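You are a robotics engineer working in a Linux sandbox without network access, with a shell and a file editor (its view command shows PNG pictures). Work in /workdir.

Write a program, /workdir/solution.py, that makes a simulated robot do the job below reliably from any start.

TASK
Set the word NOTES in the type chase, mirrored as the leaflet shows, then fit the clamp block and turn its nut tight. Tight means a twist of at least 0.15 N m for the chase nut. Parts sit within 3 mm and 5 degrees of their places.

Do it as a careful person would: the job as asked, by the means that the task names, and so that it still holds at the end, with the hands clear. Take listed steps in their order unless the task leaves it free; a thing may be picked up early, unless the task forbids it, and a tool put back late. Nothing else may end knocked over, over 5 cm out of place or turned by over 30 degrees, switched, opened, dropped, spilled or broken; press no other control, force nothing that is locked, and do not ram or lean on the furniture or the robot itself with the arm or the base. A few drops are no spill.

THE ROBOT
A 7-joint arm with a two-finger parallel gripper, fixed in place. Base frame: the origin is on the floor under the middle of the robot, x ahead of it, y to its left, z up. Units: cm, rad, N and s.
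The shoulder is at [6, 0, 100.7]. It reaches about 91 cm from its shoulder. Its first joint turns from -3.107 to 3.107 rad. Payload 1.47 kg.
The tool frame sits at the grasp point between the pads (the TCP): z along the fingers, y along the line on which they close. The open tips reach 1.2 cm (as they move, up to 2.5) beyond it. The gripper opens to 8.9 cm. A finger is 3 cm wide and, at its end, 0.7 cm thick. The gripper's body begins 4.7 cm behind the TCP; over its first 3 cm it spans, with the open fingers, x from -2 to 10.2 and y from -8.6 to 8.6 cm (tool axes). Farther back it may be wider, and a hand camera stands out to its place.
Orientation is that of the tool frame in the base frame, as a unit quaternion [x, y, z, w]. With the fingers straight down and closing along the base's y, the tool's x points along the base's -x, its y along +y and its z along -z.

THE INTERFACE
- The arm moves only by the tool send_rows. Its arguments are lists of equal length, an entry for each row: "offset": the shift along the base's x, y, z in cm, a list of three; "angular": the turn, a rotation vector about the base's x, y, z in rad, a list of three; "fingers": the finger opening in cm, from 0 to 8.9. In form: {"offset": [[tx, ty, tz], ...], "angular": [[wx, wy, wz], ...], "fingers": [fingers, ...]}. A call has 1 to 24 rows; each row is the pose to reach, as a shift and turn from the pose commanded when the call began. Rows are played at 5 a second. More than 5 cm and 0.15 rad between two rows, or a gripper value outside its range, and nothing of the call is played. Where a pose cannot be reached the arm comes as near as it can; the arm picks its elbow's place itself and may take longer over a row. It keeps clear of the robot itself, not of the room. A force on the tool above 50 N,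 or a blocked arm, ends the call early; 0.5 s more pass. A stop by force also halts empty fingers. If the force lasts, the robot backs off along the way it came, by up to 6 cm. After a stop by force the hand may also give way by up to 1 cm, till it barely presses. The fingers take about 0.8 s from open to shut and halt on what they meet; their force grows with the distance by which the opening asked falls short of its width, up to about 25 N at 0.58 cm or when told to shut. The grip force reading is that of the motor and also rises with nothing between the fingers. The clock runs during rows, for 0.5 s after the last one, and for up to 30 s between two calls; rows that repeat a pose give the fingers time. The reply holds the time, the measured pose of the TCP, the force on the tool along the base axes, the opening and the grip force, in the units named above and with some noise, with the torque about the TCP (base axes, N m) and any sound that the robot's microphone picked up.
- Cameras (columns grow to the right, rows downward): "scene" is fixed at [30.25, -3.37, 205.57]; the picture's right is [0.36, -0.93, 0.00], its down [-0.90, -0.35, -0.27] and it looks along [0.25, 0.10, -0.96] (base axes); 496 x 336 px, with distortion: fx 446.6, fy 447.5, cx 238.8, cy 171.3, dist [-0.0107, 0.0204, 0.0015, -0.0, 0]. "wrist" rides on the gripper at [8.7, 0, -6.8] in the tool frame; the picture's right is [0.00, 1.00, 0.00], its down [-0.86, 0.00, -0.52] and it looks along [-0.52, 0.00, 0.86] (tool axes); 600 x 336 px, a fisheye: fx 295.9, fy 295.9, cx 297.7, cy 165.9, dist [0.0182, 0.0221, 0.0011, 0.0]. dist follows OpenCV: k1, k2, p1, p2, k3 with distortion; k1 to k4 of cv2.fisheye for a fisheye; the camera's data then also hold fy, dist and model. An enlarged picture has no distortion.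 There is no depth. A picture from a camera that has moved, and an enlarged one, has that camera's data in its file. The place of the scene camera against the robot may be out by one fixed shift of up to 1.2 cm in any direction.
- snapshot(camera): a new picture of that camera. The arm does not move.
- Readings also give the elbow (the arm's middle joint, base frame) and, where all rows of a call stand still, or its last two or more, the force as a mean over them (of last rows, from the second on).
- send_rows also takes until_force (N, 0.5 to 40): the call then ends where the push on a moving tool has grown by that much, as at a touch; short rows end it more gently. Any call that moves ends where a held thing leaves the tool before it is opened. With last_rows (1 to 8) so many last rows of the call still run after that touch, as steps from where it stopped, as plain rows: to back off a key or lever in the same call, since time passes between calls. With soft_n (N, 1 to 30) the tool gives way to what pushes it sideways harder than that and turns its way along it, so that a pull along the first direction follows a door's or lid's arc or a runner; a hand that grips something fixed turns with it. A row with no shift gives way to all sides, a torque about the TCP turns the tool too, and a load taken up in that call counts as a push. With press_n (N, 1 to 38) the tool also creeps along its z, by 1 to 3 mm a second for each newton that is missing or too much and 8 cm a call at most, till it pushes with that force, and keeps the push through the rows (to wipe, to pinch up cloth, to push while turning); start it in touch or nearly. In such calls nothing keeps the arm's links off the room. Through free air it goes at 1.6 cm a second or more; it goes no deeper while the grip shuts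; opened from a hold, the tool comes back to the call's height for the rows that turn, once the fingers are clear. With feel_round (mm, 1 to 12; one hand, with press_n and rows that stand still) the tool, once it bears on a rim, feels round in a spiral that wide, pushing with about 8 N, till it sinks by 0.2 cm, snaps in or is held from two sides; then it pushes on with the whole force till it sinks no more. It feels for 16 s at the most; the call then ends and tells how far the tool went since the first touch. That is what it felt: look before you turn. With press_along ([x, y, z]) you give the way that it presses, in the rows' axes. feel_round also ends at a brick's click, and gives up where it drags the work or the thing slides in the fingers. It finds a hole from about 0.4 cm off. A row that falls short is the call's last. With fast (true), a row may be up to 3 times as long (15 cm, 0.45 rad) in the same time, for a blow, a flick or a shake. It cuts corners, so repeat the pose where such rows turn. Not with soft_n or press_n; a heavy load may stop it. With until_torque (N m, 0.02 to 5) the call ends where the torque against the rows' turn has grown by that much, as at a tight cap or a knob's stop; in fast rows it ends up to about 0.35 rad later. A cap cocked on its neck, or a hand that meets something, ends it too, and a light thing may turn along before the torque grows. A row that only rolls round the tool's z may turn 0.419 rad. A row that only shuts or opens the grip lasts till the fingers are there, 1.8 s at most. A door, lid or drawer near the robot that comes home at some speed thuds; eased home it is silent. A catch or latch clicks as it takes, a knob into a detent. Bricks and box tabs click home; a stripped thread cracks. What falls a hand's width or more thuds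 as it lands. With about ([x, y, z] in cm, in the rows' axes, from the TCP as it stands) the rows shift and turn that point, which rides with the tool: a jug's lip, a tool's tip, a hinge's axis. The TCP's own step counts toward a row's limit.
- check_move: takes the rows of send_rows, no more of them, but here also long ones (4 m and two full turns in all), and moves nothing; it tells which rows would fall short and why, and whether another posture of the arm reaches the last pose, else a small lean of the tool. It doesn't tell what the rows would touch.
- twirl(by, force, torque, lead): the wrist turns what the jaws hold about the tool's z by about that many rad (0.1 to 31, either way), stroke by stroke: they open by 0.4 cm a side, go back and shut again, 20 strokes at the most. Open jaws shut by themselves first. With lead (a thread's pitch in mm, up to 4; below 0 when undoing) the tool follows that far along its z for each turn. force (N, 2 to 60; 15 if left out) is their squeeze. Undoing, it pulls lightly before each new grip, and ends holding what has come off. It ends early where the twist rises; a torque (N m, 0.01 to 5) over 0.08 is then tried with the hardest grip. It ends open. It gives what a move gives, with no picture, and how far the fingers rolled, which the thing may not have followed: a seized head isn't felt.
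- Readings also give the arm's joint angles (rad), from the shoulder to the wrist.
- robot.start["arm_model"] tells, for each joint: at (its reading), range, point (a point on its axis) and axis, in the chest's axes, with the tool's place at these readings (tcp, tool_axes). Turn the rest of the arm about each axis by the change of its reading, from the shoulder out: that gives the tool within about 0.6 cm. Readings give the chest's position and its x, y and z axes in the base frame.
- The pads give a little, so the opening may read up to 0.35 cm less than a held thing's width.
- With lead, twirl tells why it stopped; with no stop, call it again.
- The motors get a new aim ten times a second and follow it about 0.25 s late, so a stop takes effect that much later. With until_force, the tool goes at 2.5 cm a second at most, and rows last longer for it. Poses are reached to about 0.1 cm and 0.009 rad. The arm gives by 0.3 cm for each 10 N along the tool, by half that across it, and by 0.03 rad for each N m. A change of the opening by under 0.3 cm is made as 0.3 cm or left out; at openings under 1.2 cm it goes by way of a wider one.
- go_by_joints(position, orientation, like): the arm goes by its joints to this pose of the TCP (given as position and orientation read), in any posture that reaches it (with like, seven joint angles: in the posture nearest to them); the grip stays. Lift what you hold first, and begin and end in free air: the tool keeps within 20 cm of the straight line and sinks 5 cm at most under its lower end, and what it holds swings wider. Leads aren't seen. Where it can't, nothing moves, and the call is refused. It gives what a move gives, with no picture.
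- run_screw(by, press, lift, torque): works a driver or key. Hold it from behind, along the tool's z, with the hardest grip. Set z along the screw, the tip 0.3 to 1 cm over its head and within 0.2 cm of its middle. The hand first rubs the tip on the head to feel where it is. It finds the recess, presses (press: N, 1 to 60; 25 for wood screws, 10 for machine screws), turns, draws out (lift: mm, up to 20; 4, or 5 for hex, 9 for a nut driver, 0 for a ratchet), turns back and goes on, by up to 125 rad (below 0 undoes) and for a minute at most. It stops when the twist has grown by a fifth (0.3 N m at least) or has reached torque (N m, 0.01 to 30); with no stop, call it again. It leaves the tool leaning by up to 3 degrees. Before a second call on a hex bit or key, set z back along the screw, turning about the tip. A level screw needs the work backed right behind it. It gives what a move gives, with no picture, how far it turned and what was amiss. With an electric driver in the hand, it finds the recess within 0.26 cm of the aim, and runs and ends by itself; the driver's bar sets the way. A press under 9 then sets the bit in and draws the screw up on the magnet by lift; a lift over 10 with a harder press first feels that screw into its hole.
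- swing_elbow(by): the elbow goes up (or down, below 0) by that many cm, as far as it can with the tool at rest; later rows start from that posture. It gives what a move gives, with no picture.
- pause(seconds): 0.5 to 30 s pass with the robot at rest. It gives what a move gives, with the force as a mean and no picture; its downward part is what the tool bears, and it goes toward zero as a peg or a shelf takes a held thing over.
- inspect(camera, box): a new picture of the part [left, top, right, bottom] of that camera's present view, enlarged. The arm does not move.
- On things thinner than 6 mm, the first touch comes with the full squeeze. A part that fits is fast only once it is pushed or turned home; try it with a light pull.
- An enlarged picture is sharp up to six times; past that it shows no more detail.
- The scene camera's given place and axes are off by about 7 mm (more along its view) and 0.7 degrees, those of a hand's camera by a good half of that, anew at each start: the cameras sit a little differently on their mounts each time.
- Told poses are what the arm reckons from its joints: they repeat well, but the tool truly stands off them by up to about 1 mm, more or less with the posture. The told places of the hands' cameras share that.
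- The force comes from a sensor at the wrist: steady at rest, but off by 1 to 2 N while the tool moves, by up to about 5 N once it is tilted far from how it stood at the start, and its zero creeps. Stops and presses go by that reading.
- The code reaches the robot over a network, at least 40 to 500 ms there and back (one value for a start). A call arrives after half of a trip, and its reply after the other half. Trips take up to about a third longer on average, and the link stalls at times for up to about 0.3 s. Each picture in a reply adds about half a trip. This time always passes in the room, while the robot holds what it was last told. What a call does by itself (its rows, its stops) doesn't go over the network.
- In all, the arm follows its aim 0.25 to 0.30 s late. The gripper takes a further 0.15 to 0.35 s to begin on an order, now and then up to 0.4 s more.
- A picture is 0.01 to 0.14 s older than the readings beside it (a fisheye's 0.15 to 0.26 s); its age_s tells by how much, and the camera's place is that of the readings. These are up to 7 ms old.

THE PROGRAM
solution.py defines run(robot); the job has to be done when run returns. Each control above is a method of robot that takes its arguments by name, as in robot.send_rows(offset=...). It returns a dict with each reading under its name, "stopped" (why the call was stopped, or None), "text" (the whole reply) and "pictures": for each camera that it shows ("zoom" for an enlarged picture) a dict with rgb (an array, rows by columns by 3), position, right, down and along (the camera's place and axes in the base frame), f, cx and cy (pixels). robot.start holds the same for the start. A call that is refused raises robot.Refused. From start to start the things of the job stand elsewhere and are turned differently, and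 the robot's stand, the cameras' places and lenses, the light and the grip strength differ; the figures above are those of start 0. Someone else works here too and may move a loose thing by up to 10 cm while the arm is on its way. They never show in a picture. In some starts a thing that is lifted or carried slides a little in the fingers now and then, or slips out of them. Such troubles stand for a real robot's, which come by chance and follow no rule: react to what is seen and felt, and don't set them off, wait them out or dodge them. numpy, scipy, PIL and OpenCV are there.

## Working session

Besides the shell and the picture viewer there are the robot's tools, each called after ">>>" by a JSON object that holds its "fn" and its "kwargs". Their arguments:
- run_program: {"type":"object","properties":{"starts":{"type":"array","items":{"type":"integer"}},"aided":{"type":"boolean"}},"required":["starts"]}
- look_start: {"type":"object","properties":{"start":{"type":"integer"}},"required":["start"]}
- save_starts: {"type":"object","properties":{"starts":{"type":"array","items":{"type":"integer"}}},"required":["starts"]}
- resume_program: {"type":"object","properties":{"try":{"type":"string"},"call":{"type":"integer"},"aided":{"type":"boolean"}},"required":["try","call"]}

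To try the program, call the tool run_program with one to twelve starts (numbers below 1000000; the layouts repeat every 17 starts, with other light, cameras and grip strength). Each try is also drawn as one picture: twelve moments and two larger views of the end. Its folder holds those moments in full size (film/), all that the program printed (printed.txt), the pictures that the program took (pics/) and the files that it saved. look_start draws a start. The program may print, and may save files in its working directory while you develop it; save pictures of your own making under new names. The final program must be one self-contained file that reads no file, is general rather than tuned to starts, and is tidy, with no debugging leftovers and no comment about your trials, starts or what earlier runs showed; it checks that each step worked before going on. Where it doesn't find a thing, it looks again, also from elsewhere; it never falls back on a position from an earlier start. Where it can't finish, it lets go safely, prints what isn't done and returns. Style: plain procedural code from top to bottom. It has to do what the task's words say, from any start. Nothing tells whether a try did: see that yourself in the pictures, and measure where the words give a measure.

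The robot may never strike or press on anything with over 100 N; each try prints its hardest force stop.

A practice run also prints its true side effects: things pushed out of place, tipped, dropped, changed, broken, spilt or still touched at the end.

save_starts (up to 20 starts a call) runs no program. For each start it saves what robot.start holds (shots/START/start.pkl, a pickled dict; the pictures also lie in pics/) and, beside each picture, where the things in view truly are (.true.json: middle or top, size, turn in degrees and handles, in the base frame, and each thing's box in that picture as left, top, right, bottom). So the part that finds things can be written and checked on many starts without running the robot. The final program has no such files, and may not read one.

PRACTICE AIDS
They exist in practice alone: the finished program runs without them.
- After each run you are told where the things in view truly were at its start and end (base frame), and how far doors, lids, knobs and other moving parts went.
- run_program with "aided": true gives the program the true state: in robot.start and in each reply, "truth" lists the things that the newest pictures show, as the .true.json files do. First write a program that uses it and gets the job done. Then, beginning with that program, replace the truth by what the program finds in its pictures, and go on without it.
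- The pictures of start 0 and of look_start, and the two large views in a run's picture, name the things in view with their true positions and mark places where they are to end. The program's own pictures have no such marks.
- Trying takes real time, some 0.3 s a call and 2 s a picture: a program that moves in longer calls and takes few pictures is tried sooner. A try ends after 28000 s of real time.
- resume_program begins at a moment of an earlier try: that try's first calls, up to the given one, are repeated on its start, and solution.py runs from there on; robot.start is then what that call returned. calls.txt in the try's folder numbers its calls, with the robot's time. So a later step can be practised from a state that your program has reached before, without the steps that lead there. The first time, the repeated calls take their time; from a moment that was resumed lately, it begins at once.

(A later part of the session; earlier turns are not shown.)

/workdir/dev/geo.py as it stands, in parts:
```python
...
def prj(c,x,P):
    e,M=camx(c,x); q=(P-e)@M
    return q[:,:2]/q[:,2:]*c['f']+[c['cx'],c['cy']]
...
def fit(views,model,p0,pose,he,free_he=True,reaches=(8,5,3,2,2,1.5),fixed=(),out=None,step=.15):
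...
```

View /workdir/pics/a.png

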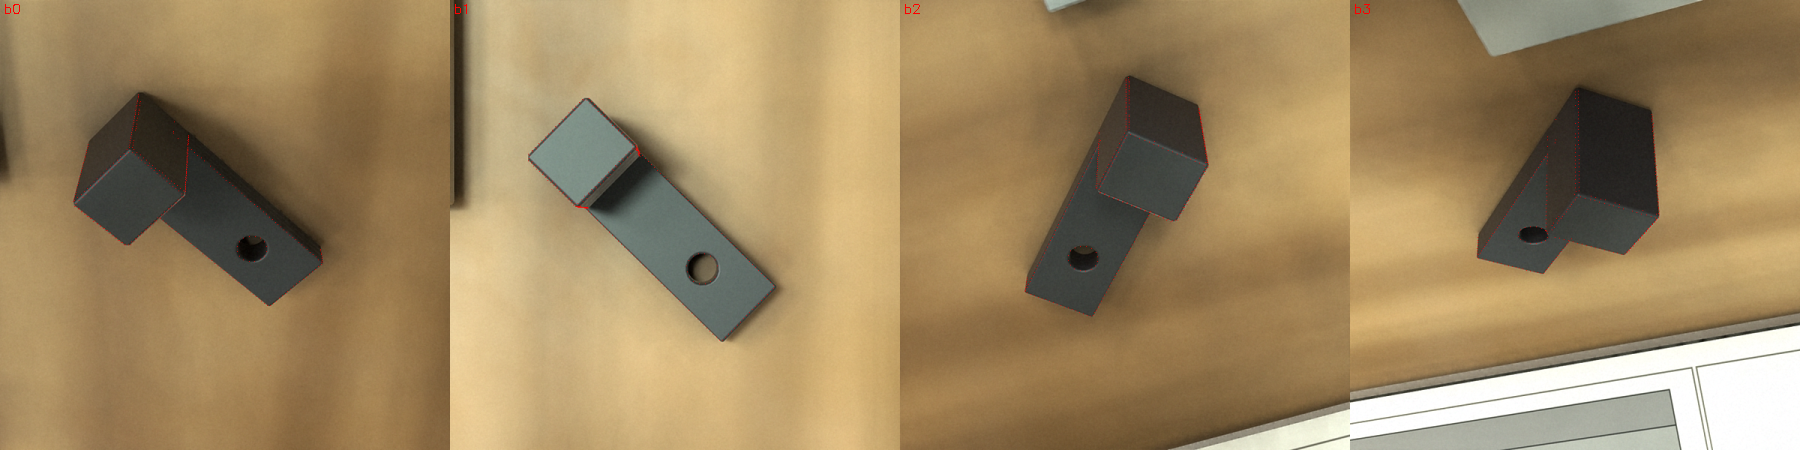

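```bash
cd /workdir; cat > dev/m0.py <<'E'
import numpy as np, cv2, pickle
from types import SimpleNamespace
from scipy.spatial.transform import Rotation as Rot

def frame(place=(0, 0, 0), turn=(0, 0, 0)):
    m = np.eye(4); m[:3, :3] = Rot.from_rotvec(turn).as_matrix(); m[:3, 3] = place
    return m
def apply(m, p): return np.asarray(p, float) @ m[:3, :3].T + m[:3, 3]
inv = np.linalg.inv
def wrap(a): return (a + np.pi) % (2 * np.pi) - np.pi
def hand_at(place, yaw, tilt=0.0):
    return frame(place, (0, 0, yaw)) @ frame(turn=(0, np.pi + tilt, 0))
def hand_yaw(m): return np.arctan2(-m[0, 1], m[1, 1])
MOUNT = frame((8.655, 0, -6.648)); MOUNT[:3, :3] = Rot.from_matrix(np.array([[0, 1, 0], [-.856, 0, -.517], [-.517, 0, .856]]).T).as_matrix()

def note(job, r):
    job.last = r
    job.hand = frame(r['position'], Rot.from_quat(r['orientation']).as_rotvec())
    return r

def move(job, goal, grip=None, step=4.0, rest=1, **kw):
    job.grip = job.grip if grip is None else grip
    a = job.aim
    swing = wrap(np.arctan2(goal[1, 3], goal[0, 3] - 6) - np.arctan2(a[1, 3], a[0, 3] - 6))
    j7 = job.last['joint angles'][6] + swing
    dy = j7 - wrap(j7 - (hand_yaw(goal) - hand_yaw(a)))
    lean = Rot.from_matrix((inv(a) @ frame(turn=(0, 0, -dy)) @ goal)[:3, :3]).as_rotvec()
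    shift = goal[:3, 3] - a[:3, 3]
    n = int(max(1, np.ceil(np.linalg.norm(shift) / step), np.ceil((abs(dy) + np.linalg.norm(lean)) / .14)))
    path = [frame(a[:3, 3] + s * shift, (0, 0, s * dy)) @ frame(-a[:3, 3]) @ a @ frame(turn=s * lean) for s in np.minimum(np.arange(1, n + rest + 1) / n, 1)]
    for k in range(0, len(path), 20):
        rows = path[k:k + 20]
        r = note(job, job.robot.send_rows(offset=[(m[:3, 3] - job.aim[:3, 3]).tolist() for m in rows],
            angular=[Rot.from_matrix(m[:3, :3] @ job.aim[:3, :3].T).as_rotvec().tolist() for m in rows], fingers=[job.grip] * len(rows), **kw))
        e = inv(rows[-1]) @ job.hand
        if r['stopped'] or np.linalg.norm(e[:3, 3]) > .5 or Rot.from_matrix(e[:3, :3]).magnitude() > .025:
            job.aim = job.hand; print('short', r['stopped'], e[:3, 3], r['text'].split('\n')[-1])
            return False
        job.aim = rows[-1]
    return True

def aim_camera(point, yaw, dist, tilt=0.0):
    m = hand_at((0, 0, 0), yaw, tilt)
    m[:3, 3] = np.array(point) - apply(m @ MOUNT, (0, 0, dist))
    return m

def fisheye(c, q):
    q = np.atleast_2d(q); r = np.hypot(q[:, 0], q[:, 1]); th = np.arctan2(r, q[:, 2]); k = c['dist']
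    t = th * (1 + k[0]*th**2 + k[1]*th**4 + k[2]*th**6 + k[3]*th**8)
    return q[:, :2] * (c['f'] * t / np.maximum(r, 1e-9))[:, None] + [c['cx'], c['cy']]

def zoom(job, pts):
    uv = fisheye(job.robot.start['pictures']['wrist'], apply(inv(job.hand @ MOUNT), pts))
    box = np.r_[uv.min(0), uv.max(0)].clip(0, [600, 336, 600, 336])
    z = job.robot.inspect(camera='wrist', box=[int(b) for b in box])['pictures']['zoom']
    return dict(z, hand=job.hand, grip=job.last['grip_width'], joints=job.last['joint angles'])

def begin(robot):
    job = SimpleNamespace(robot=robot, grip=8.9)
    note(job, robot.start); job.aim = job.hand
    return job
E
cat > dev/e4.py <<'E'
def run(robot):
    np.set_printoptions(precision=3, suppress=True)
    job = begin(robot); log = {}
    up = job.aim.copy(); up[2, 3] = 113; move(job, up)
    g = aim_camera((62, 10, 74), np.pi + .15, 42, .543)
    r = note(job, robot.go_by_joints(position=g[:3, 3].tolist(), orientation=Rot.from_matrix(g[:3, :3]).as_quat().tolist(), like=[.2, 0, 0, 1.7, 0, 1.2, 0])); job.aim = g
    print(r['text']); move(job, g, 0, rest=6)
    r = robot.snapshot(camera='wrist'); log['over'] = dict(r['pictures']['wrist'], hand=job.hand); T = {t['name']: t for t in r['truth']}
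    r = robot.snapshot(camera='scene'); log['scene'] = r['pictures']['scene']; T.update({t['name']: t for t in r['truth']})
    log['truth'] = T
    if 'type chase' in T:
        C = np.array(T['type chase']['centre']); cy = np.radians(T['type chase']['yaw']); ch = frame(C * [1, 1, 0] + [0, 0, 74], (0, 0, cy))
        pts = apply(ch, [(x, y, z) for x in (-9, 9) for y in (-4, 4) for z in (0, 3.5)])
        log['chase'] = []; log['fing'] = []
        move(job, hand_at(C + [-5, 0, 26], cy), 8.9)
        for yaw, d, tilt in [(0, 22, 0), (0, 30, 0), (0, 22, .5), (.9, 22, 0), (-np.pi, 22, 0), (-np.pi, 24, .4), (-np.pi - .9, 22, 0)]:
            if yaw == -np.pi and tilt == 0: move(job, hand_at(C + [-14, 0, 22], cy))
            if yaw == -np.pi and tilt == 0: move(job, hand_at(C + [-14, 0, 22], cy + yaw))
            move(job, aim_camera(C, cy + yaw, d, tilt), rest=3); log['chase'].append(zoom(job, pts))
        move(job, hand_at(C + [-8, -8, 12], cy + 2.6), rest=1)
        for g in (8.9, 6, 4.5, 3.3, 1.9):
            move(job, job.aim, g, rest=7)
            log['fing'].append(zoom(job, apply(job.hand, [(x, y, z) for x in (-1.8, 1.8) for y in (-g / 2 - 1.2, g / 2 + 1.2) for z in (-1, 2.7)])))
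        if abs(C[0] - 65.8) < .1:
            a = job.aim.copy()
            for s in list(np.arange(.03, .4, .03)) + list(np.arange(.36, -.01, -.03)):
                move(job, frame((s, 0, 0)) @ a); print(round(s, 2), job.hand[:3, 3] - a[:3, 3])
            for s in (1, 0, 1, 0, 2, 0, -1, 0, -1, 0):
                move(job, frame((0, 0, s)) @ a); print('z', s, job.hand[:3, 3] - a[:3, 3])
    pickle.dump(log, open('e4.pkl', 'wb'))
E
cat dev/m0.py dev/e4.py > solution.py
```

```text
(no output)
```

>>> {"fn": "run_program", "kwargs": {"starts": [1,2,12,14,11,8], "aided": true}}

```text
start 1: the program ran to its end; ended at 89 s after 70 calls; force stops 0; side effects: none; picture: runs/007_start1/film.png
truly, at the start (base frame, cm): letter s type middle [70.1, 22.4, 75.7], turned -101.0 degrees; letter e type middle [65.9, 35.9, 75.7], turned -101.0 degrees; letter t type middle [72.0, 32.2, 75.7], turned -101.0 degrees; letter o type middle [64.0, 26.1, 75.7], turned -101.0 degrees; letter n type middle [63.1, 21.2, 75.7], turned -101.0 degrees; clamp block middle [73.8, -6.0, 75.5], turned -44.0 degrees; chase nut middle [64.2, -13.2, 74.7], turned -137.0 degrees; letter m type middle [65.0, 31.0, 75.7], turned -101.0 degrees; type tray middle [67.8, 27.9, 74.5], turned -101.0 degrees; letter h type middle [71.0, 27.3, 75.7], turned -101.0 degrees
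truly, at the end (base frame, cm): letter s type middle [70.1, 22.4, 75.7], turned -101.0 degrees; letter e type middle [65.9, 35.9, 75.7], turned -101.0 degrees; letter t type middle [72.0, 32.2, 75.7], turned -101.0 degrees; letter o type middle [64.0, 26.1, 75.7], turned -101.0 degrees; letter n type middle [63.1, 21.2, 75.7], turned -101.0 degrees; clamp block middle [73.8, -6.0, 75.5], turned -44.0 degrees; chase nut middle [64.2, -13.2, 74.7], turned -137.0 degrees; type chase middle [65.8, 3.0, 75.8], turned -90.0 degrees; leaflet middle [91.9, -4.7, 87.3], turned -89.0 degrees; letter h type middle [71.0, 27.3, 75.7], turned -101.0 degrees; type tray middle [67.8, 27.9, 74.5], turned -101.0 degrees; letter m type middle [65.0, 31.0, 75.7], turned -101.0 degrees
t: 5.2
position: [58.1, 9.39, 105.88]
orientation: [0.961, 0.073, 0.266, -0.022]
wrist_force: [0.1, 0.2, -0.1]
moment: [-0.04, 0.03, 0.0]
grip_width: 8.88
grasp_force: 0.1
joint angles: [0.51, -0.209, -0.311, 2.201, -0.141, 0.6, 0.131]
elbow: [5.8, -2.0, 130.39]
chest position: [-0.0, -0.02, 100.72]
chest axes: [[1.0, 0.0, 0.0], [0.0, 1.0, 0.0], [0.0, 0.0, 1.0]]
0.03 [-0.02  0.   -0.03]
0.06 [ 0.07  0.05 -0.03]
0.09 [ 0.07  0.05 -0.02]
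0.12 [ 0.07  0.05 -0.02]
0.15 [ 0.2  -0.02 -0.02]
0.18 [ 0.19 -0.01 -0.02]
0.21 [ 0.19 -0.01 -0.02]
0.24 [ 0.19 -0.02 -0.02]
0.27 [ 0.29  0.   -0.02]
0.3 [ 0.29 -0.01 -0.02]
0.33 [ 0.29 -0.01 -0.02]
0.36 [ 0.4   0.06 -0.02]
0.39 [ 0.39  0.05 -0.02]
0.36 [ 0.39  0.06 -0.02]
0.33 [ 0.39  0.06 -0.02]
0.3 [ 0.29  0.03 -0.01]
0.27 [ 0.3   0.03 -0.02]
0.24 [ 0.3   0.03 -0.02]
0.21 [ 0.19 -0.01 -0.06]
0.18 [ 0.2  -0.01 -0.06]
0.15 [ 0.2   0.   -0.06]
0.12 [ 0.2   0.   -0.06]
0.09 [ 0.1  -0.06 -0.01]
0.06 [ 0.1  -0.06 -0.01]
0.03 [ 0.06  0.06 -0.02]
-0.0 [-0.02  0.01 -0.03]
z 1 [-0.01 -0.01  0.98]
z 0 [-0.01 -0.01 -0.03]
z 1 [0.01 0.03 0.99]
z 0 [-0.03  0.01 -0.01]
z 2 [0.01 0.03 2.01]
z 0 [-0.06 -0.03 -0.02]
z -1 [ 0.    0.05 -1.01]
z 0 [-0.03 -0.05 -0.01]
z -1 [ 0.    0.04 -1.  ]
z 0 [-0.02 -0.05 -0.03]

start 2: the program ran to its end; ended at 68 s after 34 calls; force stops 0; side effects: none; picture: runs/007_start2/film.png
truly, at the start (base frame, cm): letter s type middle [50.2, 19.0, 75.7], turned -60.0 degrees; letter e type middle [38.3, 26.6, 75.7], turned -60.0 degrees; letter t type middle [45.3, 27.7, 75.7], turned -60.0 degrees; letter o type middle [43.3, 17.9, 75.7], turned -60.0 degrees; letter n type middle [45.7, 13.6, 75.7], turned -60.0 degrees; clamp block middle [46.0, -21.1, 75.5], turned -24.0 degrees; chase nut middle [59.8, -9.8, 74.7], turned 74.0 degrees; type chase middle [50.8, -2.0, 75.8], turned -90.0 degrees; leaflet middle [76.8, -0.7, 87.3], turned -89.0 degrees; letter m type middle [40.8, 22.2, 75.7], turned -60.0 degrees; type tray middle [44.9, 21.7, 74.5], turned -60.0 degrees; letter h type middle [47.8, 23.3, 75.7], turned -60.0 degrees
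truly, at the end (base frame, cm): letter s type middle [50.2, 19.0, 75.7], turned -60.0 degrees; letter e type middle [38.3, 26.6, 75.7], turned -60.0 degrees; letter t type middle [45.3, 27.7, 75.7], turned -60.0 degrees; letter o type middle [43.3, 17.9, 75.7], turned -60.0 degrees; letter n type middle [45.7, 13.6, 75.7], turned -60.0 degrees; clamp block middle [46.0, -21.1, 75.5], turned -24.0 degrees; chase nut middle [59.8, -9.8, 74.7], turned 74.0 degrees; type chase middle [50.8, -2.0, 75.8], turned -90.0 degrees; letter m type middle [40.8, 22.2, 75.7], turned -60.0 degrees; type tray middle [44.9, 21.7, 74.5], turned -60.0 degrees; leaflet middle [76.8, -0.7, 87.3], turned -89.0 degrees; letter h type middle [47.8, 23.3, 75.7], turned -60.0 degrees
t: 5.6
position: [58.08, 9.42, 105.77]
orientation: [0.961, 0.072, 0.268, -0.02]
wrist_force: [0.0, -0.5, 0.0]
moment: [0.05, -0.01, 0.04]
grip_width: 8.87
grasp_force: 0.0
joint angles: [0.511, -0.209, -0.311, 2.206, -0.15, 0.593, 0.14]
elbow: [5.7, -2.02, 130.4]
chest position: [0.0, -0.01, 100.69]
chest axes: [[1.0, 0.0, 0.0], [0.0, 1.0, 0.0], [0.0, 0.0, 1.0]]

start 12: the program ran to its end; ended at 52 s after 34 calls; force stops 0; side effects: none; picture: runs/007_start12/film.png
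truly, at the start (base frame, cm): letter s type middle [51.4, 23.6, 75.7], turned -95.0 degrees; letter e type middle [45.9, 36.6, 75.7], turned -95.0 degrees; letter t type middle [52.3, 33.6, 75.7], turned -95.0 degrees; letter o type middle [45.1, 26.7, 75.7], turned -95.0 degrees; letter n type middle [44.6, 21.7, 75.7], turned -95.0 degrees; clamp block middle [51.3, 4.7, 75.5], turned -56.0 degrees; chase nut middle [62.4, -17.5, 74.7], turned 110.0 degrees; type chase middle [60.8, 3.0, 75.8], turned -90.0 degrees; letter h type middle [51.9, 28.6, 75.7], turned -95.0 degrees; type tray middle [48.6, 28.9, 74.5], turned -95.0 degrees; letter m type middle [45.5, 31.6, 75.7], turned -95.0 degrees; leaflet middle [81.4, 8.9, 87.3], turned -74.0 degrees
truly, at the end (base frame, cm): letter s type middle [51.4, 23.6, 75.7], turned -95.0 degrees; letter e type middle [45.9, 36.6, 75.7], turned -95.0 degrees; letter t type middle [52.3, 33.6, 75.7], turned -95.0 degrees; letter o type middle [45.1, 26.7, 75.7], turned -95.0 degrees; letter n type middle [44.6, 21.7, 75.7], turned -95.0 degrees; clamp block middle [51.3, 4.7, 75.5], turned -56.0 degrees; chase nut middle [62.4, -17.5, 74.7], turned 110.0 degrees; type chase middle [60.8, 3.0, 75.8], turned -90.0 degrees; leaflet middle [81.4, 8.9, 87.3], turned -74.0 degrees; letter h type middle [51.9, 28.6, 75.7], turned -95.0 degrees; type tray middle [48.6, 28.9, 74.5], turned -95.0 degrees; letter m type middle [45.5, 31.6, 75.7], turned -95.0 degrees
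t: 5.4
position: [58.09, 9.4, 105.8]
orientation: [0.961, 0.071, 0.267, -0.02]
wrist_force: [-0.5, 0.5, 0.0]
moment: [-0.08, -0.05, -0.05]
grip_width: 8.88
grasp_force: 0.1
joint angles: [0.565, -0.213, -0.363, 2.203, -0.168, 0.599, 0.155]
elbow: [5.79, -2.29, 130.4]
chest position: [0.0, -0.01, 100.69]
chest axes: [[1.0, 0.0, 0.0], [0.0, 1.0, 0.0], [0.0, 0.0, 1.0]]

start 14: the program ran to its end; ended at 55 s after 34 calls; force stops 0; side effects: none; picture: runs/007_start14/film.png
truly, at the start (base frame, cm): letter s type middle [57.1, 29.2, 75.7], turned -112.0 degrees; letter e type middle [55.7, 43.3, 75.7], turned -112.0 degrees; letter t type middle [60.9, 38.4, 75.7], turned -112.0 degrees; letter o type middle [51.9, 34.0, 75.7], turned -112.0 degrees; letter n type middle [50.0, 29.4, 75.7], turned -112.0 degrees; clamp block middle [39.5, 9.4, 75.5], turned -68.0 degrees; chase nut middle [64.9, -3.5, 74.7], turned -137.0 degrees; type chase middle [55.8, 8.0, 75.8], turned -90.0 degrees; leaflet middle [80.2, 1.6, 87.3], turned -88.0 degrees
truly, at the end (base frame, cm): letter s type middle [57.1, 29.2, 75.7], turned -112.0 degrees; letter e type middle [55.7, 43.3, 75.7], turned -112.0 degrees; letter t type middle [60.9, 38.4, 75.7], turned -112.0 degrees; letter o type middle [51.9, 34.0, 75.7], turned -112.0 degrees; letter n type middle [50.0, 29.4, 75.7], turned -112.0 degrees; clamp block middle [39.5, 9.4, 75.5], turned -68.0 degrees; chase nut middle [64.9, -3.5, 74.7], turned -137.0 degrees; type chase middle [55.8, 8.0, 75.8], turned -90.0 degrees; leaflet middle [80.2, 1.6, 87.3], turned -88.0 degrees; letter h type middle [59.0, 33.8, 75.7], turned -112.0 degrees; type tray middle [55.9, 35.1, 74.5], turned -112.0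 degrees; letter m type middle [53.8, 38.6, 75.7], turned -112.0 degrees
t: 5.3
position: [58.09, 9.39, 105.8]
orientation: [0.961, 0.074, 0.267, -0.022]
wrist_force: [-0.2, 0.0, 0.1]
moment: [-0.01, -0.03, 0.0]
grip_width: 8.88
grasp_force: 0.0
joint angles: [0.565, -0.213, -0.365, 2.204, -0.161, 0.6, 0.143]
elbow: [5.8, -2.3, 130.38]
chest position: [-0.0, 0.0, 100.68]
chest axes: [[1.0, 0.0, 0.0], [0.0, 1.0, 0.0], [0.0, 0.0, 1.0]]

start 11: the program ran to its end; ended at 8 s after 5 calls; force stops 0; side effects: none; picture: runs/007_start11/film.png
truly, at the start (base frame, cm): letter s type middle [35.9, 55.1, 75.7], turned -53.0 degrees; letter e type middle [23.1, 61.1, 75.7], turned -53.0 degrees; letter t type middle [29.9, 63.1, 75.7], turned -53.0 degrees; letter o type middle [29.1, 53.1, 75.7], turned -53.0 degrees; letter n type middle [32.1, 49.1, 75.7], turned -53.0 degrees; clamp block middle [58.4, 21.8, 75.5], turned -146.0 degrees; chase nut middle [79.4, 38.8, 74.7], turned -118.0 degrees; letter m type middle [26.1, 57.1, 75.7], turned -53.0 degrees; type tray middle [30.3, 57.1, 74.5], turned -53.0 degrees; letter h type middle [32.9, 59.1, 75.7], turned -53.0 degrees; type chase middle [51.5, 41.6, 75.8], turned -45.0 degrees
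truly, at the end (base frame, cm): letter s type middle [35.9, 55.1, 75.7], turned -53.0 degrees; letter e type middle [23.1, 61.1, 75.7], turned -53.0 degrees; letter t type middle [29.9, 63.1, 75.7], turned -53.0 degrees; letter o type middle [29.1, 53.1, 75.7], turned -53.0 degrees; letter n type middle [32.1, 49.1, 75.7], turned -53.0 degrees; clamp block middle [58.4, 21.8, 75.5], turned -146.0 degrees; chase nut middle [79.4, 38.8, 74.7], turned -118.0 degrees
t: 4.6
position: [58.07, 9.4, 105.83]
orientation: [0.961, 0.072, 0.267, -0.022]
wrist_force: [-0.1, -1.0, 0.2]
moment: [0.13, -0.02, 0.11]
grip_width: 8.89
grasp_force: 0.1
joint angles: [0.564, -0.213, -0.361, 2.203, -0.164, 0.6, 0.15]
elbow: [5.77, -2.31, 130.4]
chest position: [0.0, 0.01, 100.69]
chest axes: [[1.0, -0.0001, 0.0], [0.0001, 1.0, 0.0], [0.0, 0.0, 1.0]]

start 8: the program ran to its end; ended at 63 s after 34 calls; force stops 0; side effects: none; picture: runs/007_start8/film.png
truly, at the start (base frame, cm): letter s type middle [76.1, 12.4, 75.7], turned -96.0 degrees; letter e type middle [70.8, 25.5, 75.7], turned -96.0 degrees; letter t type middle [77.1, 22.4, 75.7], turned -96.0 degrees; letter o type middle [69.8, 15.6, 75.7], turned -96.0 degrees; letter n type middle [69.3, 10.6, 75.7], turned -96.0 degrees; clamp block middle [72.2, -30.9, 75.5], turned -46.0 degrees; chase nut middle [54.2, -14.4, 74.7], turned -84.0 degrees; type chase middle [70.8, -7.0, 75.8], turned -90.0 degrees; letter m type middle [70.3, 20.5, 75.7], turned -96.0 degrees
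truly, at the end (base frame, cm): letter s type middle [76.1, 12.4, 75.7], turned -96.0 degrees; letter e type middle [70.8, 25.5, 75.7], turned -96.0 degrees; letter t type middle [77.1, 22.4, 75.7], turned -96.0 degrees; letter o type middle [69.8, 15.6, 75.7], turned -96.0 degrees; letter n type middle [69.3, 10.6, 75.7], turned -96.0 degrees; clamp block middle [72.2, -30.9, 75.5], turned -46.0 degrees; chase nut middle [54.2, -14.4, 74.7], turned -84.0 degrees; type chase middle [70.8, -7.0, 75.8], turned -90.0 degrees; leaflet middle [96.5, -3.7, 87.3], turned -93.0 degrees; type tray middle [73.3, 17.7, 74.5], turned -96.0 degrees; letter h type middle [76.6, 17.4, 75.7], turned -96.0 degrees; letter m type middle [70.3, 20.5, 75.7], turned -96.0 degrees
t: 5.4
position: [58.07, 9.41, 105.84]
orientation: [0.961, 0.074, 0.267, -0.021]
wrist_force: [0.0, 0.7, 0.5]
moment: [-0.08, 0.03, -0.03]
grip_width: 8.88
grasp_force: 0.1
joint angles: [0.553, -0.213, -0.353, 2.203, -0.161, 0.6, 0.143]
elbow: [5.78, -2.3, 130.4]
chest position: [-0.0, -0.0, 100.69]
chest axes: [[1.0, 0.0, 0.0], [0.0, 1.0, 0.0], [0.0, 0.0, 1.0]]
```

```bash
cd /workdir; python3 - <<'E'
import pickle, numpy as np, cv2
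L={s:pickle.load(open(f'runs/007_start{s}/e4.pkl','rb')) for s in (1,2,12,14,11,8)}
g=lambda im:(255*(im[:,:,::-1]/255.)**.55).astype('u1')
top=np.hstack([g(L[2]['fing'][0]['rgb']),g(L[12]['fing'][2]['rgb']),g(L[8]['fing'][4]['rgb'])])
bot=np.vstack([np.hstack([L[s]['over']['rgb'][:,:,::-1] for s in ss]) for ss in ((1,2,12),(14,11,8))])
cv2.imwrite('pics/a.png',np.vstack([top,bot]))
for c in L[2]['fing']: print(c['f'],c['cx'],c['cy'],c['grip'])
E
```

```text
420.3 300.3 153.8 8.87
565.7 301.6 105.3 5.96
686.6 300.4 65.1 4.48
833.6 302.2 16.8 3.28
1102.6 302.8 -74.3 1.87
```

View /workdir/pics/a.png

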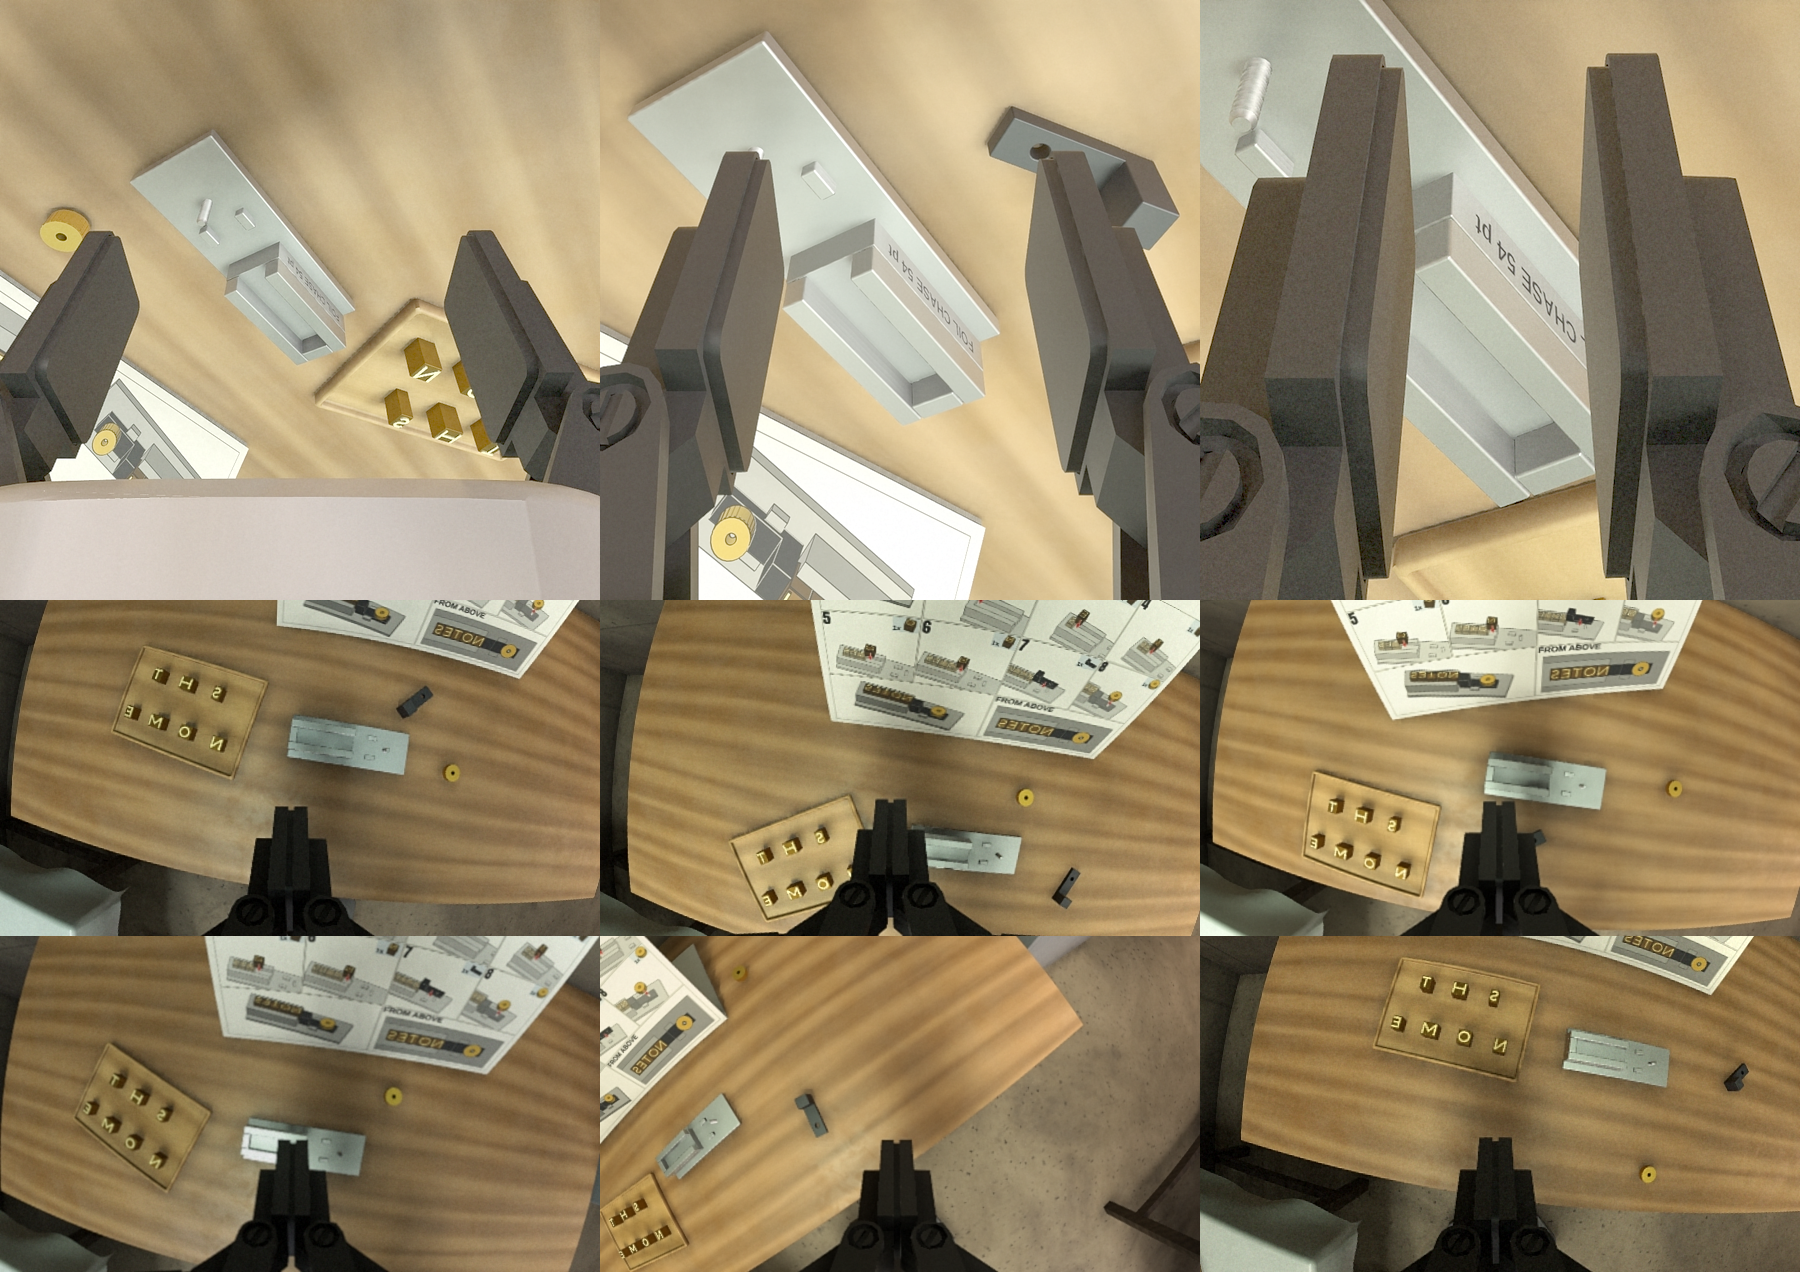

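```bash
cd /workdir; cat > dev/geo4.py <<'E'
from geo import *
import geo, io, contextlib
from m0 import MOUNT, frame, apply, inv
def ascam(c,hand):
    m=hand@MOUNT; return dict(c,position=m[:3,3],right=m[:3,0],down=m[:3,1],along=m[:3,2])
p0=dict(L=8.5,W=3,zb=.8,x0=-8.5,x1=.1,wo=2.0,wi=1.0,zf=2.2,zt=3.4,xe=-7.5,g0=2.2,g1=3.6,gi=1.04,go=1.66,zg=1.38,sx=4.95,sz=2.73,sr=.19,bev=.07)
out={}
for s in (1,2,12,14,8):
    L=pickle.load(open(f'runs/007_start{s}/e4.pkl','rb')); t=L['truth']['type chase']
    for mode in ('told','hand'):
        V=[c if mode=='told' else ascam(c,c['hand']) for c in L['chase']]
        print(s,mode,t['centre'])
        with contextlib.redirect_stdout(io.StringIO()) as f:
            p,pose,he=fit(V,chase,p0,np.array([*t['centre'][:2],74,np.radians(t['yaw'])]),np.zeros(6),fixed=list(p0),reaches=(24,16,12,8,5,3,2,1.5),step=.3)
        l=f.getvalue().split('\n'); print('  ',l[0]); print('  ',l[2])
        out[s,mode]=he
pickle.dump(out,open('dev/he.pkl','wb'))
E
python3 dev/geo4.py
```

```text
1 told [65.8, 3.0, 75.8]
   med 0.3601605040650039 pose [65.804  2.988 74.034 -1.57 ] -89.95599773993523 he [ 0.288 -0.199  0.268] [-0.476 -0.077 -0.204]
   [-0.124  0.732 -0.049  0.43  -0.098  0.293 -0.157  0.896  0.053 -0.916  1.378 -0.716 -0.143 -0.269]
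1 hand [65.8, 3.0, 75.8]
   med 0.34280487071550614 pose [65.793  3.016 74.237 -1.567] -89.7980751871265 he [ 0.237 -0.128  0.104] [-0.548 -0.024 -0.231]
   [-0.243  0.353 -0.971  0.317  0.01   0.628  0.403  0.209  0.474 -0.29   0.792 -0.759 -0.498  0.013]
2 told [50.8, -2.0, 75.8]
   med 0.36330365071988324 pose [50.786 -1.945 74.02  -1.57 ] -89.976291978726 he [ 0.309  0.067 -0.38 ] [-0.169 -0.088  0.318]
   [ 0.074  0.733  0.199  1.051 -1.585  0.102  0.35   0.35   0.624 -0.386 -0.36  -1.452  0.041 -0.07 ]
2 hand [50.8, -2.0, 75.8]
   med 0.3681909769293772 pose [50.826 -1.931 74.111 -1.566] -89.7510539115886 he [ 0.25   0.112 -0.452] [-0.19   0.102  0.073]
   [-0.308  1.791  0.902  1.649 -1.616 -0.153  0.098  0.145  0.841  0.04  -0.191 -1.443 -0.018 -0.101]
12 told [60.8, 3.0, 75.8]
   med 0.33556837405902235 pose [60.853  3.053 73.977 -1.57 ] -89.93495105281806 he [0.015 0.078 0.052] [ 0.311 -0.25   0.134]
   [ 0.065  0.439 -0.082  1.205 -0.599 -0.119  0.584  0.204  0.41  -0.136 -0.088 -0.743 -0.252  0.009]
12 hand [60.8, 3.0, 75.8]
   med 0.35491499863525994 pose [60.848  3.05  74.153 -1.572] -90.06607832496609 he [ 0.027  0.135 -0.085] [ 0.278 -0.226  0.177]
   [-0.393  0.591 -0.124  1.021 -0.191 -0.054  0.215  0.343  0.438 -0.291 -0.213 -0.572  0.205 -0.218]
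14 told [55.8, 8.0, 75.8]
   med 0.38717888347310503 pose [55.794  7.977 74.038 -1.571] -89.99028225425154 he [ 0.238 -0.1   -0.525] [ 0.127 -0.226 -0.376]
   [ 0.593  1.326 -0.695  0.799 -0.048  0.248 -0.314  0.422  0.889 -0.773  0.705 -1.776 -0.631 -0.296]
14 hand [55.8, 8.0, 75.8]
   med 0.381265614597822 pose [55.797  8.01  74.232 -1.57 ] -89.98000031720528 he [ 0.233 -0.044 -0.698] [ 0.054 -0.179 -0.46 ]
   [ 0.343  0.073  0.181  0.625  0.107  0.319 -0.254  0.481  0.797  0.314  0.251 -1.322 -1.211 -1.062]
8 told [70.8, -7.0, 75.8]
   med 0.341990035940105 pose [70.811 -6.926 74.14  -1.571] -90.01396829705385 he [0.105 0.067 0.303] [-0.066  0.06   0.278]
   [-0.553  1.249  0.134 -0.447  0.082  0.436  0.493 -0.342 -0.512 -0.509  0.606 -0.246 -0.072  0.208]
8 hand [70.8, -7.0, 75.8]
   med 0.3424322812023698 pose [70.839 -6.943 74.315 -1.562] -89.48391369507107 he [0.021 0.177 0.161] [-0.053  0.245 -0.087]
   [ 0.455 -0.221  0.545  0.901  0.014  0.338 -0.417  0.276 -0.072 -0.326 -0.186 -0.015  0.281 -0.577]
```

```bash
cd /workdir; cat > dev/geo5.py <<'E'
from geo import *
from m0 import MOUNT, frame, apply, inv
for s in (1,2,12,14,8):
    L=pickle.load(open(f'runs/007_start{s}/e4.pkl','rb'))
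    A=[];b=[];w=[]
    for c in L['chase']+L['fing'][:1]+[L['over']]:
        R=np.stack([c['right'],c['down'],c['along']],1)@MOUNT[:3,:3].T
        A.append(np.hstack([R,np.eye(3)])); b.append(c['position']-c['hand'][:3,3]); w.append(np.degrees(Rot.from_matrix(R@c['hand'][:3,:3].T).as_rotvec()))
    A=np.vstack(A);b=np.hstack(b); x=np.linalg.lstsq(A,b,rcond=None)[0]
    print(s,x,np.std(A@x-b),np.mean(w,0),np.std(w,0))
E
python3 dev/geo5.py
```

```text
1 [ 8.648 -0.016 -6.792  0.005 -0.021 -0.142] 0.014543616670792245 [-0.042 -0.017 -0.107] [0.03  0.051 0.046]
2 [ 8.647  0.003 -6.741 -0.028 -0.008 -0.095] 0.014153912451357002 [0.013 0.037 0.036] [0.046 0.053 0.052]
12 [ 8.65   0.003 -6.759  0.002  0.022 -0.127] 0.014791376179345412 [-0.016  0.008  0.076] [0.039 0.062 0.05 ]
14 [ 8.658  0.008 -6.802 -0.01  -0.021 -0.14 ] 0.014580223874985154 [-0.056 -0.01   0.076] [0.046 0.031 0.026]
8 [ 8.644 -0.009 -6.768 -0.009  0.014 -0.116] 0.018936742533889286 [ 0.018  0.058 -0.122] [0.048 0.043 0.048]
```

```bash
cd /workdir; cat > dev/geo6.py <<'E'
from geo import *
from m0 import MOUNT, frame, apply, inv
HE=pickle.load(open('dev/he.pkl','rb')); SS=(1,2,12,14,8)
D={s:pickle.load(open(f'runs/007_start{s}/e4.pkl','rb'))['fing'] for s in SS}
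P=dict(xw=1.5,tin=.18,tout=.66,pz=.12,px=1.38,xr=.75,tr=1.4,zr=1.5,gap=0.,t0=1.2,t1=2.08,t2=2.33,t3=2.44,t4=2.49)
def segs(p,k,g):
    h=g/2+p['gap']; t=p['t%d'%k]; S=[]
    S+=[((p['xw'],h+p['tout'],t-.1),(p['xw'],h+p['tout'],t-1.1),1)]
    S+=[((p['xw'],h+p['tin']+.08,t),(p['xw'],h+p['tout']-.08,t),-1)]
    S+=[((-1.0,h,t-p['pz']),(1.0,h,t-p['pz']),-1)]
    S+=[((-p['px'],h,t-3.0),(-p['px'],h,t-.6),-1)]
    if k>=2:
        S+=[((p['xr'],h+p['tr'],t-p['zr']-.15),(p['xr'],h+p['tr'],t-p['zr']-1.2),1)]
        S+=[((p['xr'],h+p['tr']-.35,t-p['zr']),(p['xr'],h+p['tr']-.08,t-p['zr']),-1)]
    A=np.array([s[0] for s in S]);B=np.array([s[1] for s in S]); n=[20,10,30,40,20,6][:len(S)]
    X=np.vstack([a+np.linspace(0,1,m)[:,None]*(b-a) for a,b,m in zip(A,B,n)]); T=np.repeat(B-A,n,0); 
    return np.vstack([X,X*[1,-1,1]]),np.vstack([T,-T*[1,-1,1]]),np.tile(np.repeat([s[2] for s in S],n),2)
def cam(c): return dict(c,position=MOUNT[:3,3],right=MOUNT[:3,0],down=MOUNT[:3,1],along=MOUNT[:3,2])
names=list(P); he={s:HE[s,'told'].copy() for s in SS}
def measure(reach):
    obs={}
    for s in SS:
        for k,c in enumerate(D[s]):
            X,T,sg=segs(P,k,c['grip']); uv=prj(cam(c),he[s],X); t=prj(cam(c),he[s],X+1e-3*T)-uv; t/=np.linalg.norm(t,axis=1)[:,None]; n=t[:,::-1]*[1,-1]*sg[:,None]
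            r=reach*c['f']/600; ss=np.arange(-r-2,r+2.01,.25); im=c['rgb'].astype('f4').mean(2)
            G=uv[:,None,None]+ss[None,:,None,None]*n[:,None,None]+np.arange(-1,2)[None,None,:,None]*t[:,None,None]
            pr=cv2.remap(im,G[...,0].reshape(len(X),-1).astype('f4'),G[...,1].reshape(len(X),-1).astype('f4'),cv2.INTER_CUBIC).reshape(len(X),len(ss),3).mean(2)
            g=abs(gaussian_filter1d(pr,2.4,axis=1,order=1))*4; j=g[:,4:-4].argmax(1)+4; i=np.arange(len(X)); a,b,cc=g[i,j-1],g[i,j],g[i,j+1]
            ok=(b>10)&(b>=a)&(b>=cc)&(uv>8).all(1)&(uv<592).all(1); off=ss[j]+.125*(a-cc)/(a-2*b+cc-1e-9)
            obs[s,k]=(ok,uv+off[:,None]*n,n)
    return obs
def r1(p,h,s,k,obs):
    ok,u,n=obs[s,k]; c=D[s][k]; return ((prj(cam(c),h,segs(p,k,c['grip'])[0])-u)*n).sum(1)[ok]
for reach in (12,8,5,3,2):
    obs=measure(reach)
    def res(x):
        p=dict(zip(names,x)); H=x[len(names):].reshape(-1,6)
        return np.concatenate([r1(p,h,s,k,obs) for s,h in zip(SS,H) for k in range(5)]+[np.repeat((h-HE[s,'told'])/np.r_[[.05]*3,[.002]*3]*.15,20) for s,h in zip(SS,H)])
    x=least_squares(res,np.r_[list(P.values()),np.concatenate([he[s] for s in SS])],loss='cauchy',f_scale=reach/5,x_scale='jac',max_nfev=10).x
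    P=dict(zip(names,x)); he=dict(zip(SS,x[len(names):].reshape(-1,6)))
print({k:round(float(v),3) for k,v in P.items()},np.median(abs(res(x))))
for s in SS:
    d=he[s]-HE[s,'told']; print(s,'joint-BA',d[:3],np.degrees(d[3:]))
    for k in range(5):
        h=least_squares(lambda h:r1(P,h,s,k,obs),he[s],loss='cauchy',f_scale=.3,x_scale='jac').x; d=h-he[s]
        print('    ',k,d[:3],np.degrees(d[3:]),np.median(abs(r1(P,h,s,k,obs))).round(2))
ims=[]
for s,k in ((2,0),(12,2),(8,4)):
    c=D[s][k]; im=(255*(c['rgb'][:,:,::-1]/255.)**.55).astype('u1').copy()
    for q in prj(cam(c),he[s],segs(P,k,c['grip'])[0]): cv2.circle(im,tuple(np.round(q).astype(int)),0,(0,0,255),-1)
    ims.append(im[:500])
cv2.imwrite('pics/a.png',np.hstack(ims))
E
python3 dev/geo6.py
```

```text
{'xw': 1.596, 'tin': 142483291891.391, 'tout': 0.698, 'pz': -0.122, 'px': 1.467, 'xr': 71952116353.855, 'tr': 201319663510.97, 'zr': 116463119037.534, 'gap': 0.006, 't0': 1.124, 't1': 2.024, 't2': 2.249, 't3': 2.359, 't4': 2.421} 0.15064666717562894
1 joint-BA [-0.022 -0.     0.012] [ 0.102 -0.047  0.129]
     0 [ 0.005 -0.002  0.017] [-0.023 -0.015 -0.007] 0.05
     1 [ 0.014 -0.112  0.01 ] [-0.516 -0.049  0.024] 0.1
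     2 [ 0.008 -0.046  0.012] [-0.252 -0.033  0.019] 0.04
     3 [0.004 0.024 0.017] [ 0.073 -0.021  0.018] 0.05
     4 [ 0.002 -0.143  0.011] [-0.738 -0.001  0.014] 0.09
2 joint-BA [-0.041 -0.013  0.002] [ 0.022  0.084 -0.216]
     0 [ 0.011 -0.013  0.004] [-0.076 -0.033  0.   ] 0.04
     1 [0.009 0.008 0.033] [ 0.079 -0.034  0.011] 0.06
     2 [ 0.009 -0.059 -0.   ] [-0.286 -0.032  0.02 ] 0.05
     3 [ 0.006 -0.075  0.001] [-0.378 -0.027  0.015] 0.05
     4 [ 0.    -0.009  0.02 ] [-0.037 -0.001  0.01 ] 0.05
12 joint-BA [-0.024  0.013 -0.06 ] [-0.047  0.027 -0.002]
     0 [ 0.007  0.023 -0.006] [ 0.122 -0.019 -0.004] 0.04
     1 [ 0.021 -0.06  -0.008] [-0.228 -0.078  0.029] 0.06
     2 [0.004 0.014 0.002] [ 0.066 -0.018  0.012] 0.03
     3 [0.002 0.019 0.001] [ 0.075 -0.01   0.005] 0.04
     4 [ 0.004 -0.02   0.007] [-0.087 -0.016  0.015] 0.05
14 joint-BA [-0.026  0.016  0.014] [ 0.113  0.042 -0.092]
     0 [-0.004  0.091 -0.044] [0.51  0.032 0.019] 0.15
     1 [ 0.015 -0.001 -0.051] [ 0.101 -0.042  0.054] 0.05
     2 [ 0.01   0.137 -0.028] [ 0.677 -0.029  0.053] 0.13
     3 [ 0.003  0.213 -0.038] [ 1.018 -0.007  0.046] 0.15
     4 [ 0.005  0.265 -0.027] [ 1.298 -0.01   0.054] 0.15
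8 joint-BA [-0.028 -0.016  0.022] [-0.067 -0.004 -0.014]
     0 [ 0.011 -0.004 -0.002] [-0.046 -0.032  0.018] 0.06
     1 [ 0.016 -0.027  0.025] [-0.094 -0.058  0.038] 0.06
     2 [ 0.013 -0.026  0.012] [-0.143 -0.051  0.038] 0.06
     3 [ 0.009 -0.036  0.012] [-0.211 -0.039  0.038] 0.06
     4 [ 0.008 -0.447  0.007] [-2.258 -0.018  0.033] 0.26/workdir/dev/geo6.py:24: RuntimeWarning: invalid value encountered in divide
  X,T,sg=segs(P,k,c['grip']); uv=prj(cam(c),he[s],X); t=prj(cam(c),he[s],X+1e-3*T)-uv; t/=np.linalg.norm(t,axis=1)[:,None]; n=t[:,::-1]*[1,-1]*sg[:,None]
```

View /workdir/pics/a.png

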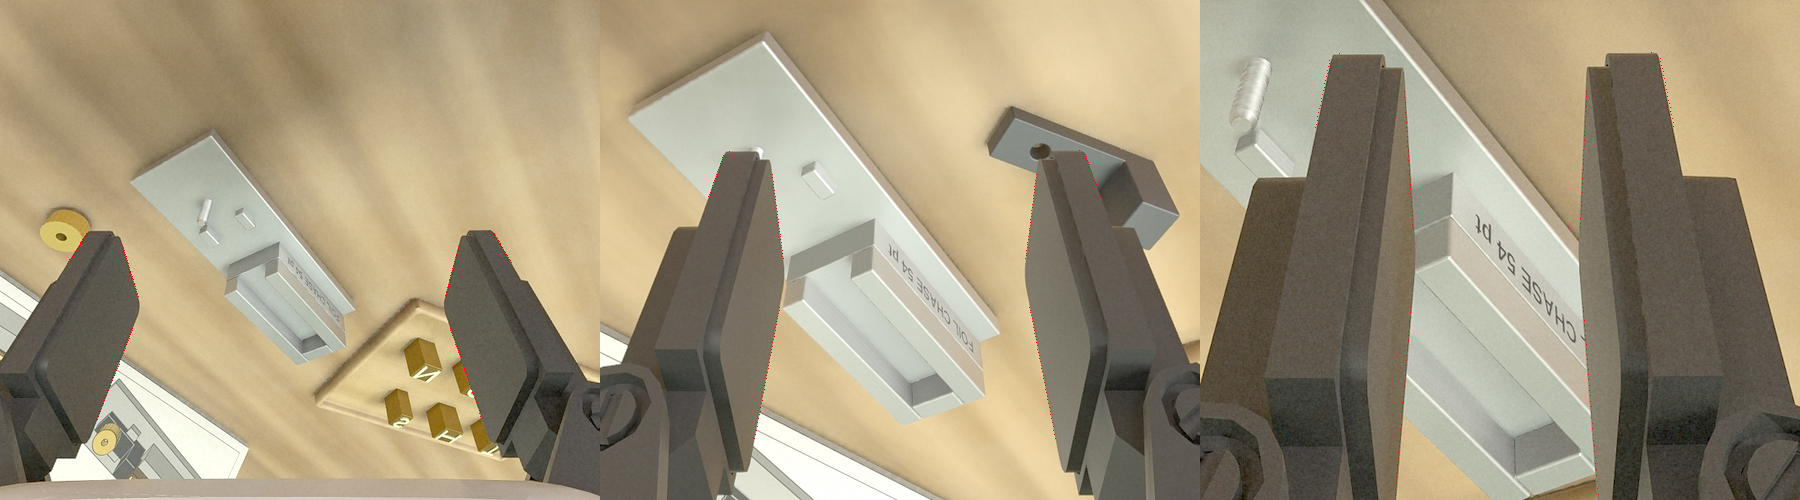

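```bash
cd /workdir; python3 - <<'E'
s=open('dev/geo6.py').read()
s=s.replace("P=dict(xw=1.5,tin=.18,tout=.66,pz=.12,px=1.38,xr=.75,tr=1.4,zr=1.5,gap=0.,t0=1.2,t1=2.08,t2=2.33,t3=2.44,t4=2.49)","P=dict(xw=1.58,tout=.70,pz=.0,px=1.47,xr=.8,tr=1.4,zr=1.0,gap=0.,t0=1.24,t1=2.14,t2=2.37,t3=2.48,t4=2.54)\nP0=np.array(list(P.values()))")
s=s.replace("p['tin']+.08",".28").replace("return np.concatenate([r1(p","return np.concatenate([(x[:len(names)]-P0)*2]+[r1(p")
s=s.replace("for reach in (12,8,5,3,2):","for reach in (14,14,8,5,3,2):")
open('dev/geo6.py','w').write(s)
E
python3 dev/geo6.py
```

```text
{'xw': 1.597, 'tout': 0.699, 'pz': -0.121, 'px': 1.466, 'xr': 0.796, 'tr': 1.395, 'zr': 0.903, 'gap': 0.006, 't0': 1.132, 't1': 2.014, 't2': 2.254, 't3': 2.37, 't4': 2.422} 0.15617243001461562
1 joint-BA [-0.017 -0.004  0.014] [ 0.092 -0.072  0.119]
     0 [0.007 0.    0.02 ] [-0.001 -0.016  0.019] 0.06
     1 [ 0.009 -0.103 -0.003] [-0.511 -0.023  0.024] 0.1
     2 [ 0.007 -0.03   0.008] [-0.16  -0.027  0.015] 0.05
     3 [0.003 0.005 0.024] [ 0.003 -0.016  0.019] 0.06
     4 [ 0.003 -0.02  -0.016] [-0.092 -0.008  0.015] 0.15
2 joint-BA [-0.039 -0.015  0.005] [ 0.041  0.071 -0.217]
     0 [ 0.017 -0.008  0.004] [-0.064 -0.051  0.022] 0.05
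     1 [0.007 0.017 0.019] [ 0.073 -0.023  0.013] 0.05
     2 [ 0.009 -0.044 -0.002] [-0.214 -0.038  0.012] 0.06
     3 [ 0.008 -0.037 -0.002] [-0.185 -0.035  0.016] 0.07
     4 [0.002 0.009 0.012] [ 0.04  -0.008  0.012] 0.05
12 joint-BA [-0.018  0.017 -0.058] [-0.001  0.003 -0.006]
     0 [ 0.011  0.02  -0.006] [ 0.1   -0.031  0.019] 0.05
     1 [ 0.007 -0.064 -0.018] [-0.298 -0.02   0.009] 0.06
     2 [0.004 0.004 0.002] [ 0.019 -0.017  0.006] 0.06
     3 [0.001 0.009 0.006] [ 0.042 -0.012 -0.004] 0.06
     4 [ 0.004  0.013 -0.003] [ 0.068 -0.013  0.02 ] 0.06
14 joint-BA [-0.028  0.008  0.015] [ 0.082  0.051 -0.095]
     0 [ 0.006  0.101 -0.041] [ 0.564 -0.004  0.036] 0.14
     1 [ 0.013  0.014 -0.063] [ 0.139 -0.035  0.046] 0.06
     2 [ 0.007  0.107 -0.027] [ 0.533 -0.024  0.026] 0.2
     3 [ 0.009  0.146 -0.027] [ 0.706 -0.039  0.024] 0.23
     4 [-0.009  0.03  -0.002] [ 0.136  0.04  -0.026] 0.19
8 joint-BA [-0.027 -0.011  0.024] [-0.01  -0.008 -0.015]
     0 [ 0.012 -0.01  -0.   ] [-0.09  -0.033  0.02 ] 0.08
     1 [ 0.012 -0.028  0.013] [-0.15  -0.043  0.029] 0.05
     2 [ 0.015 -0.01   0.009] [-0.06  -0.065  0.022] 0.09
     3 [ 0.012 -0.007  0.011] [-0.051 -0.056  0.035] 0.1
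     4 [ 0.021 -0.03  -0.067] [-0.118 -0.077  0.169] 0.31
```

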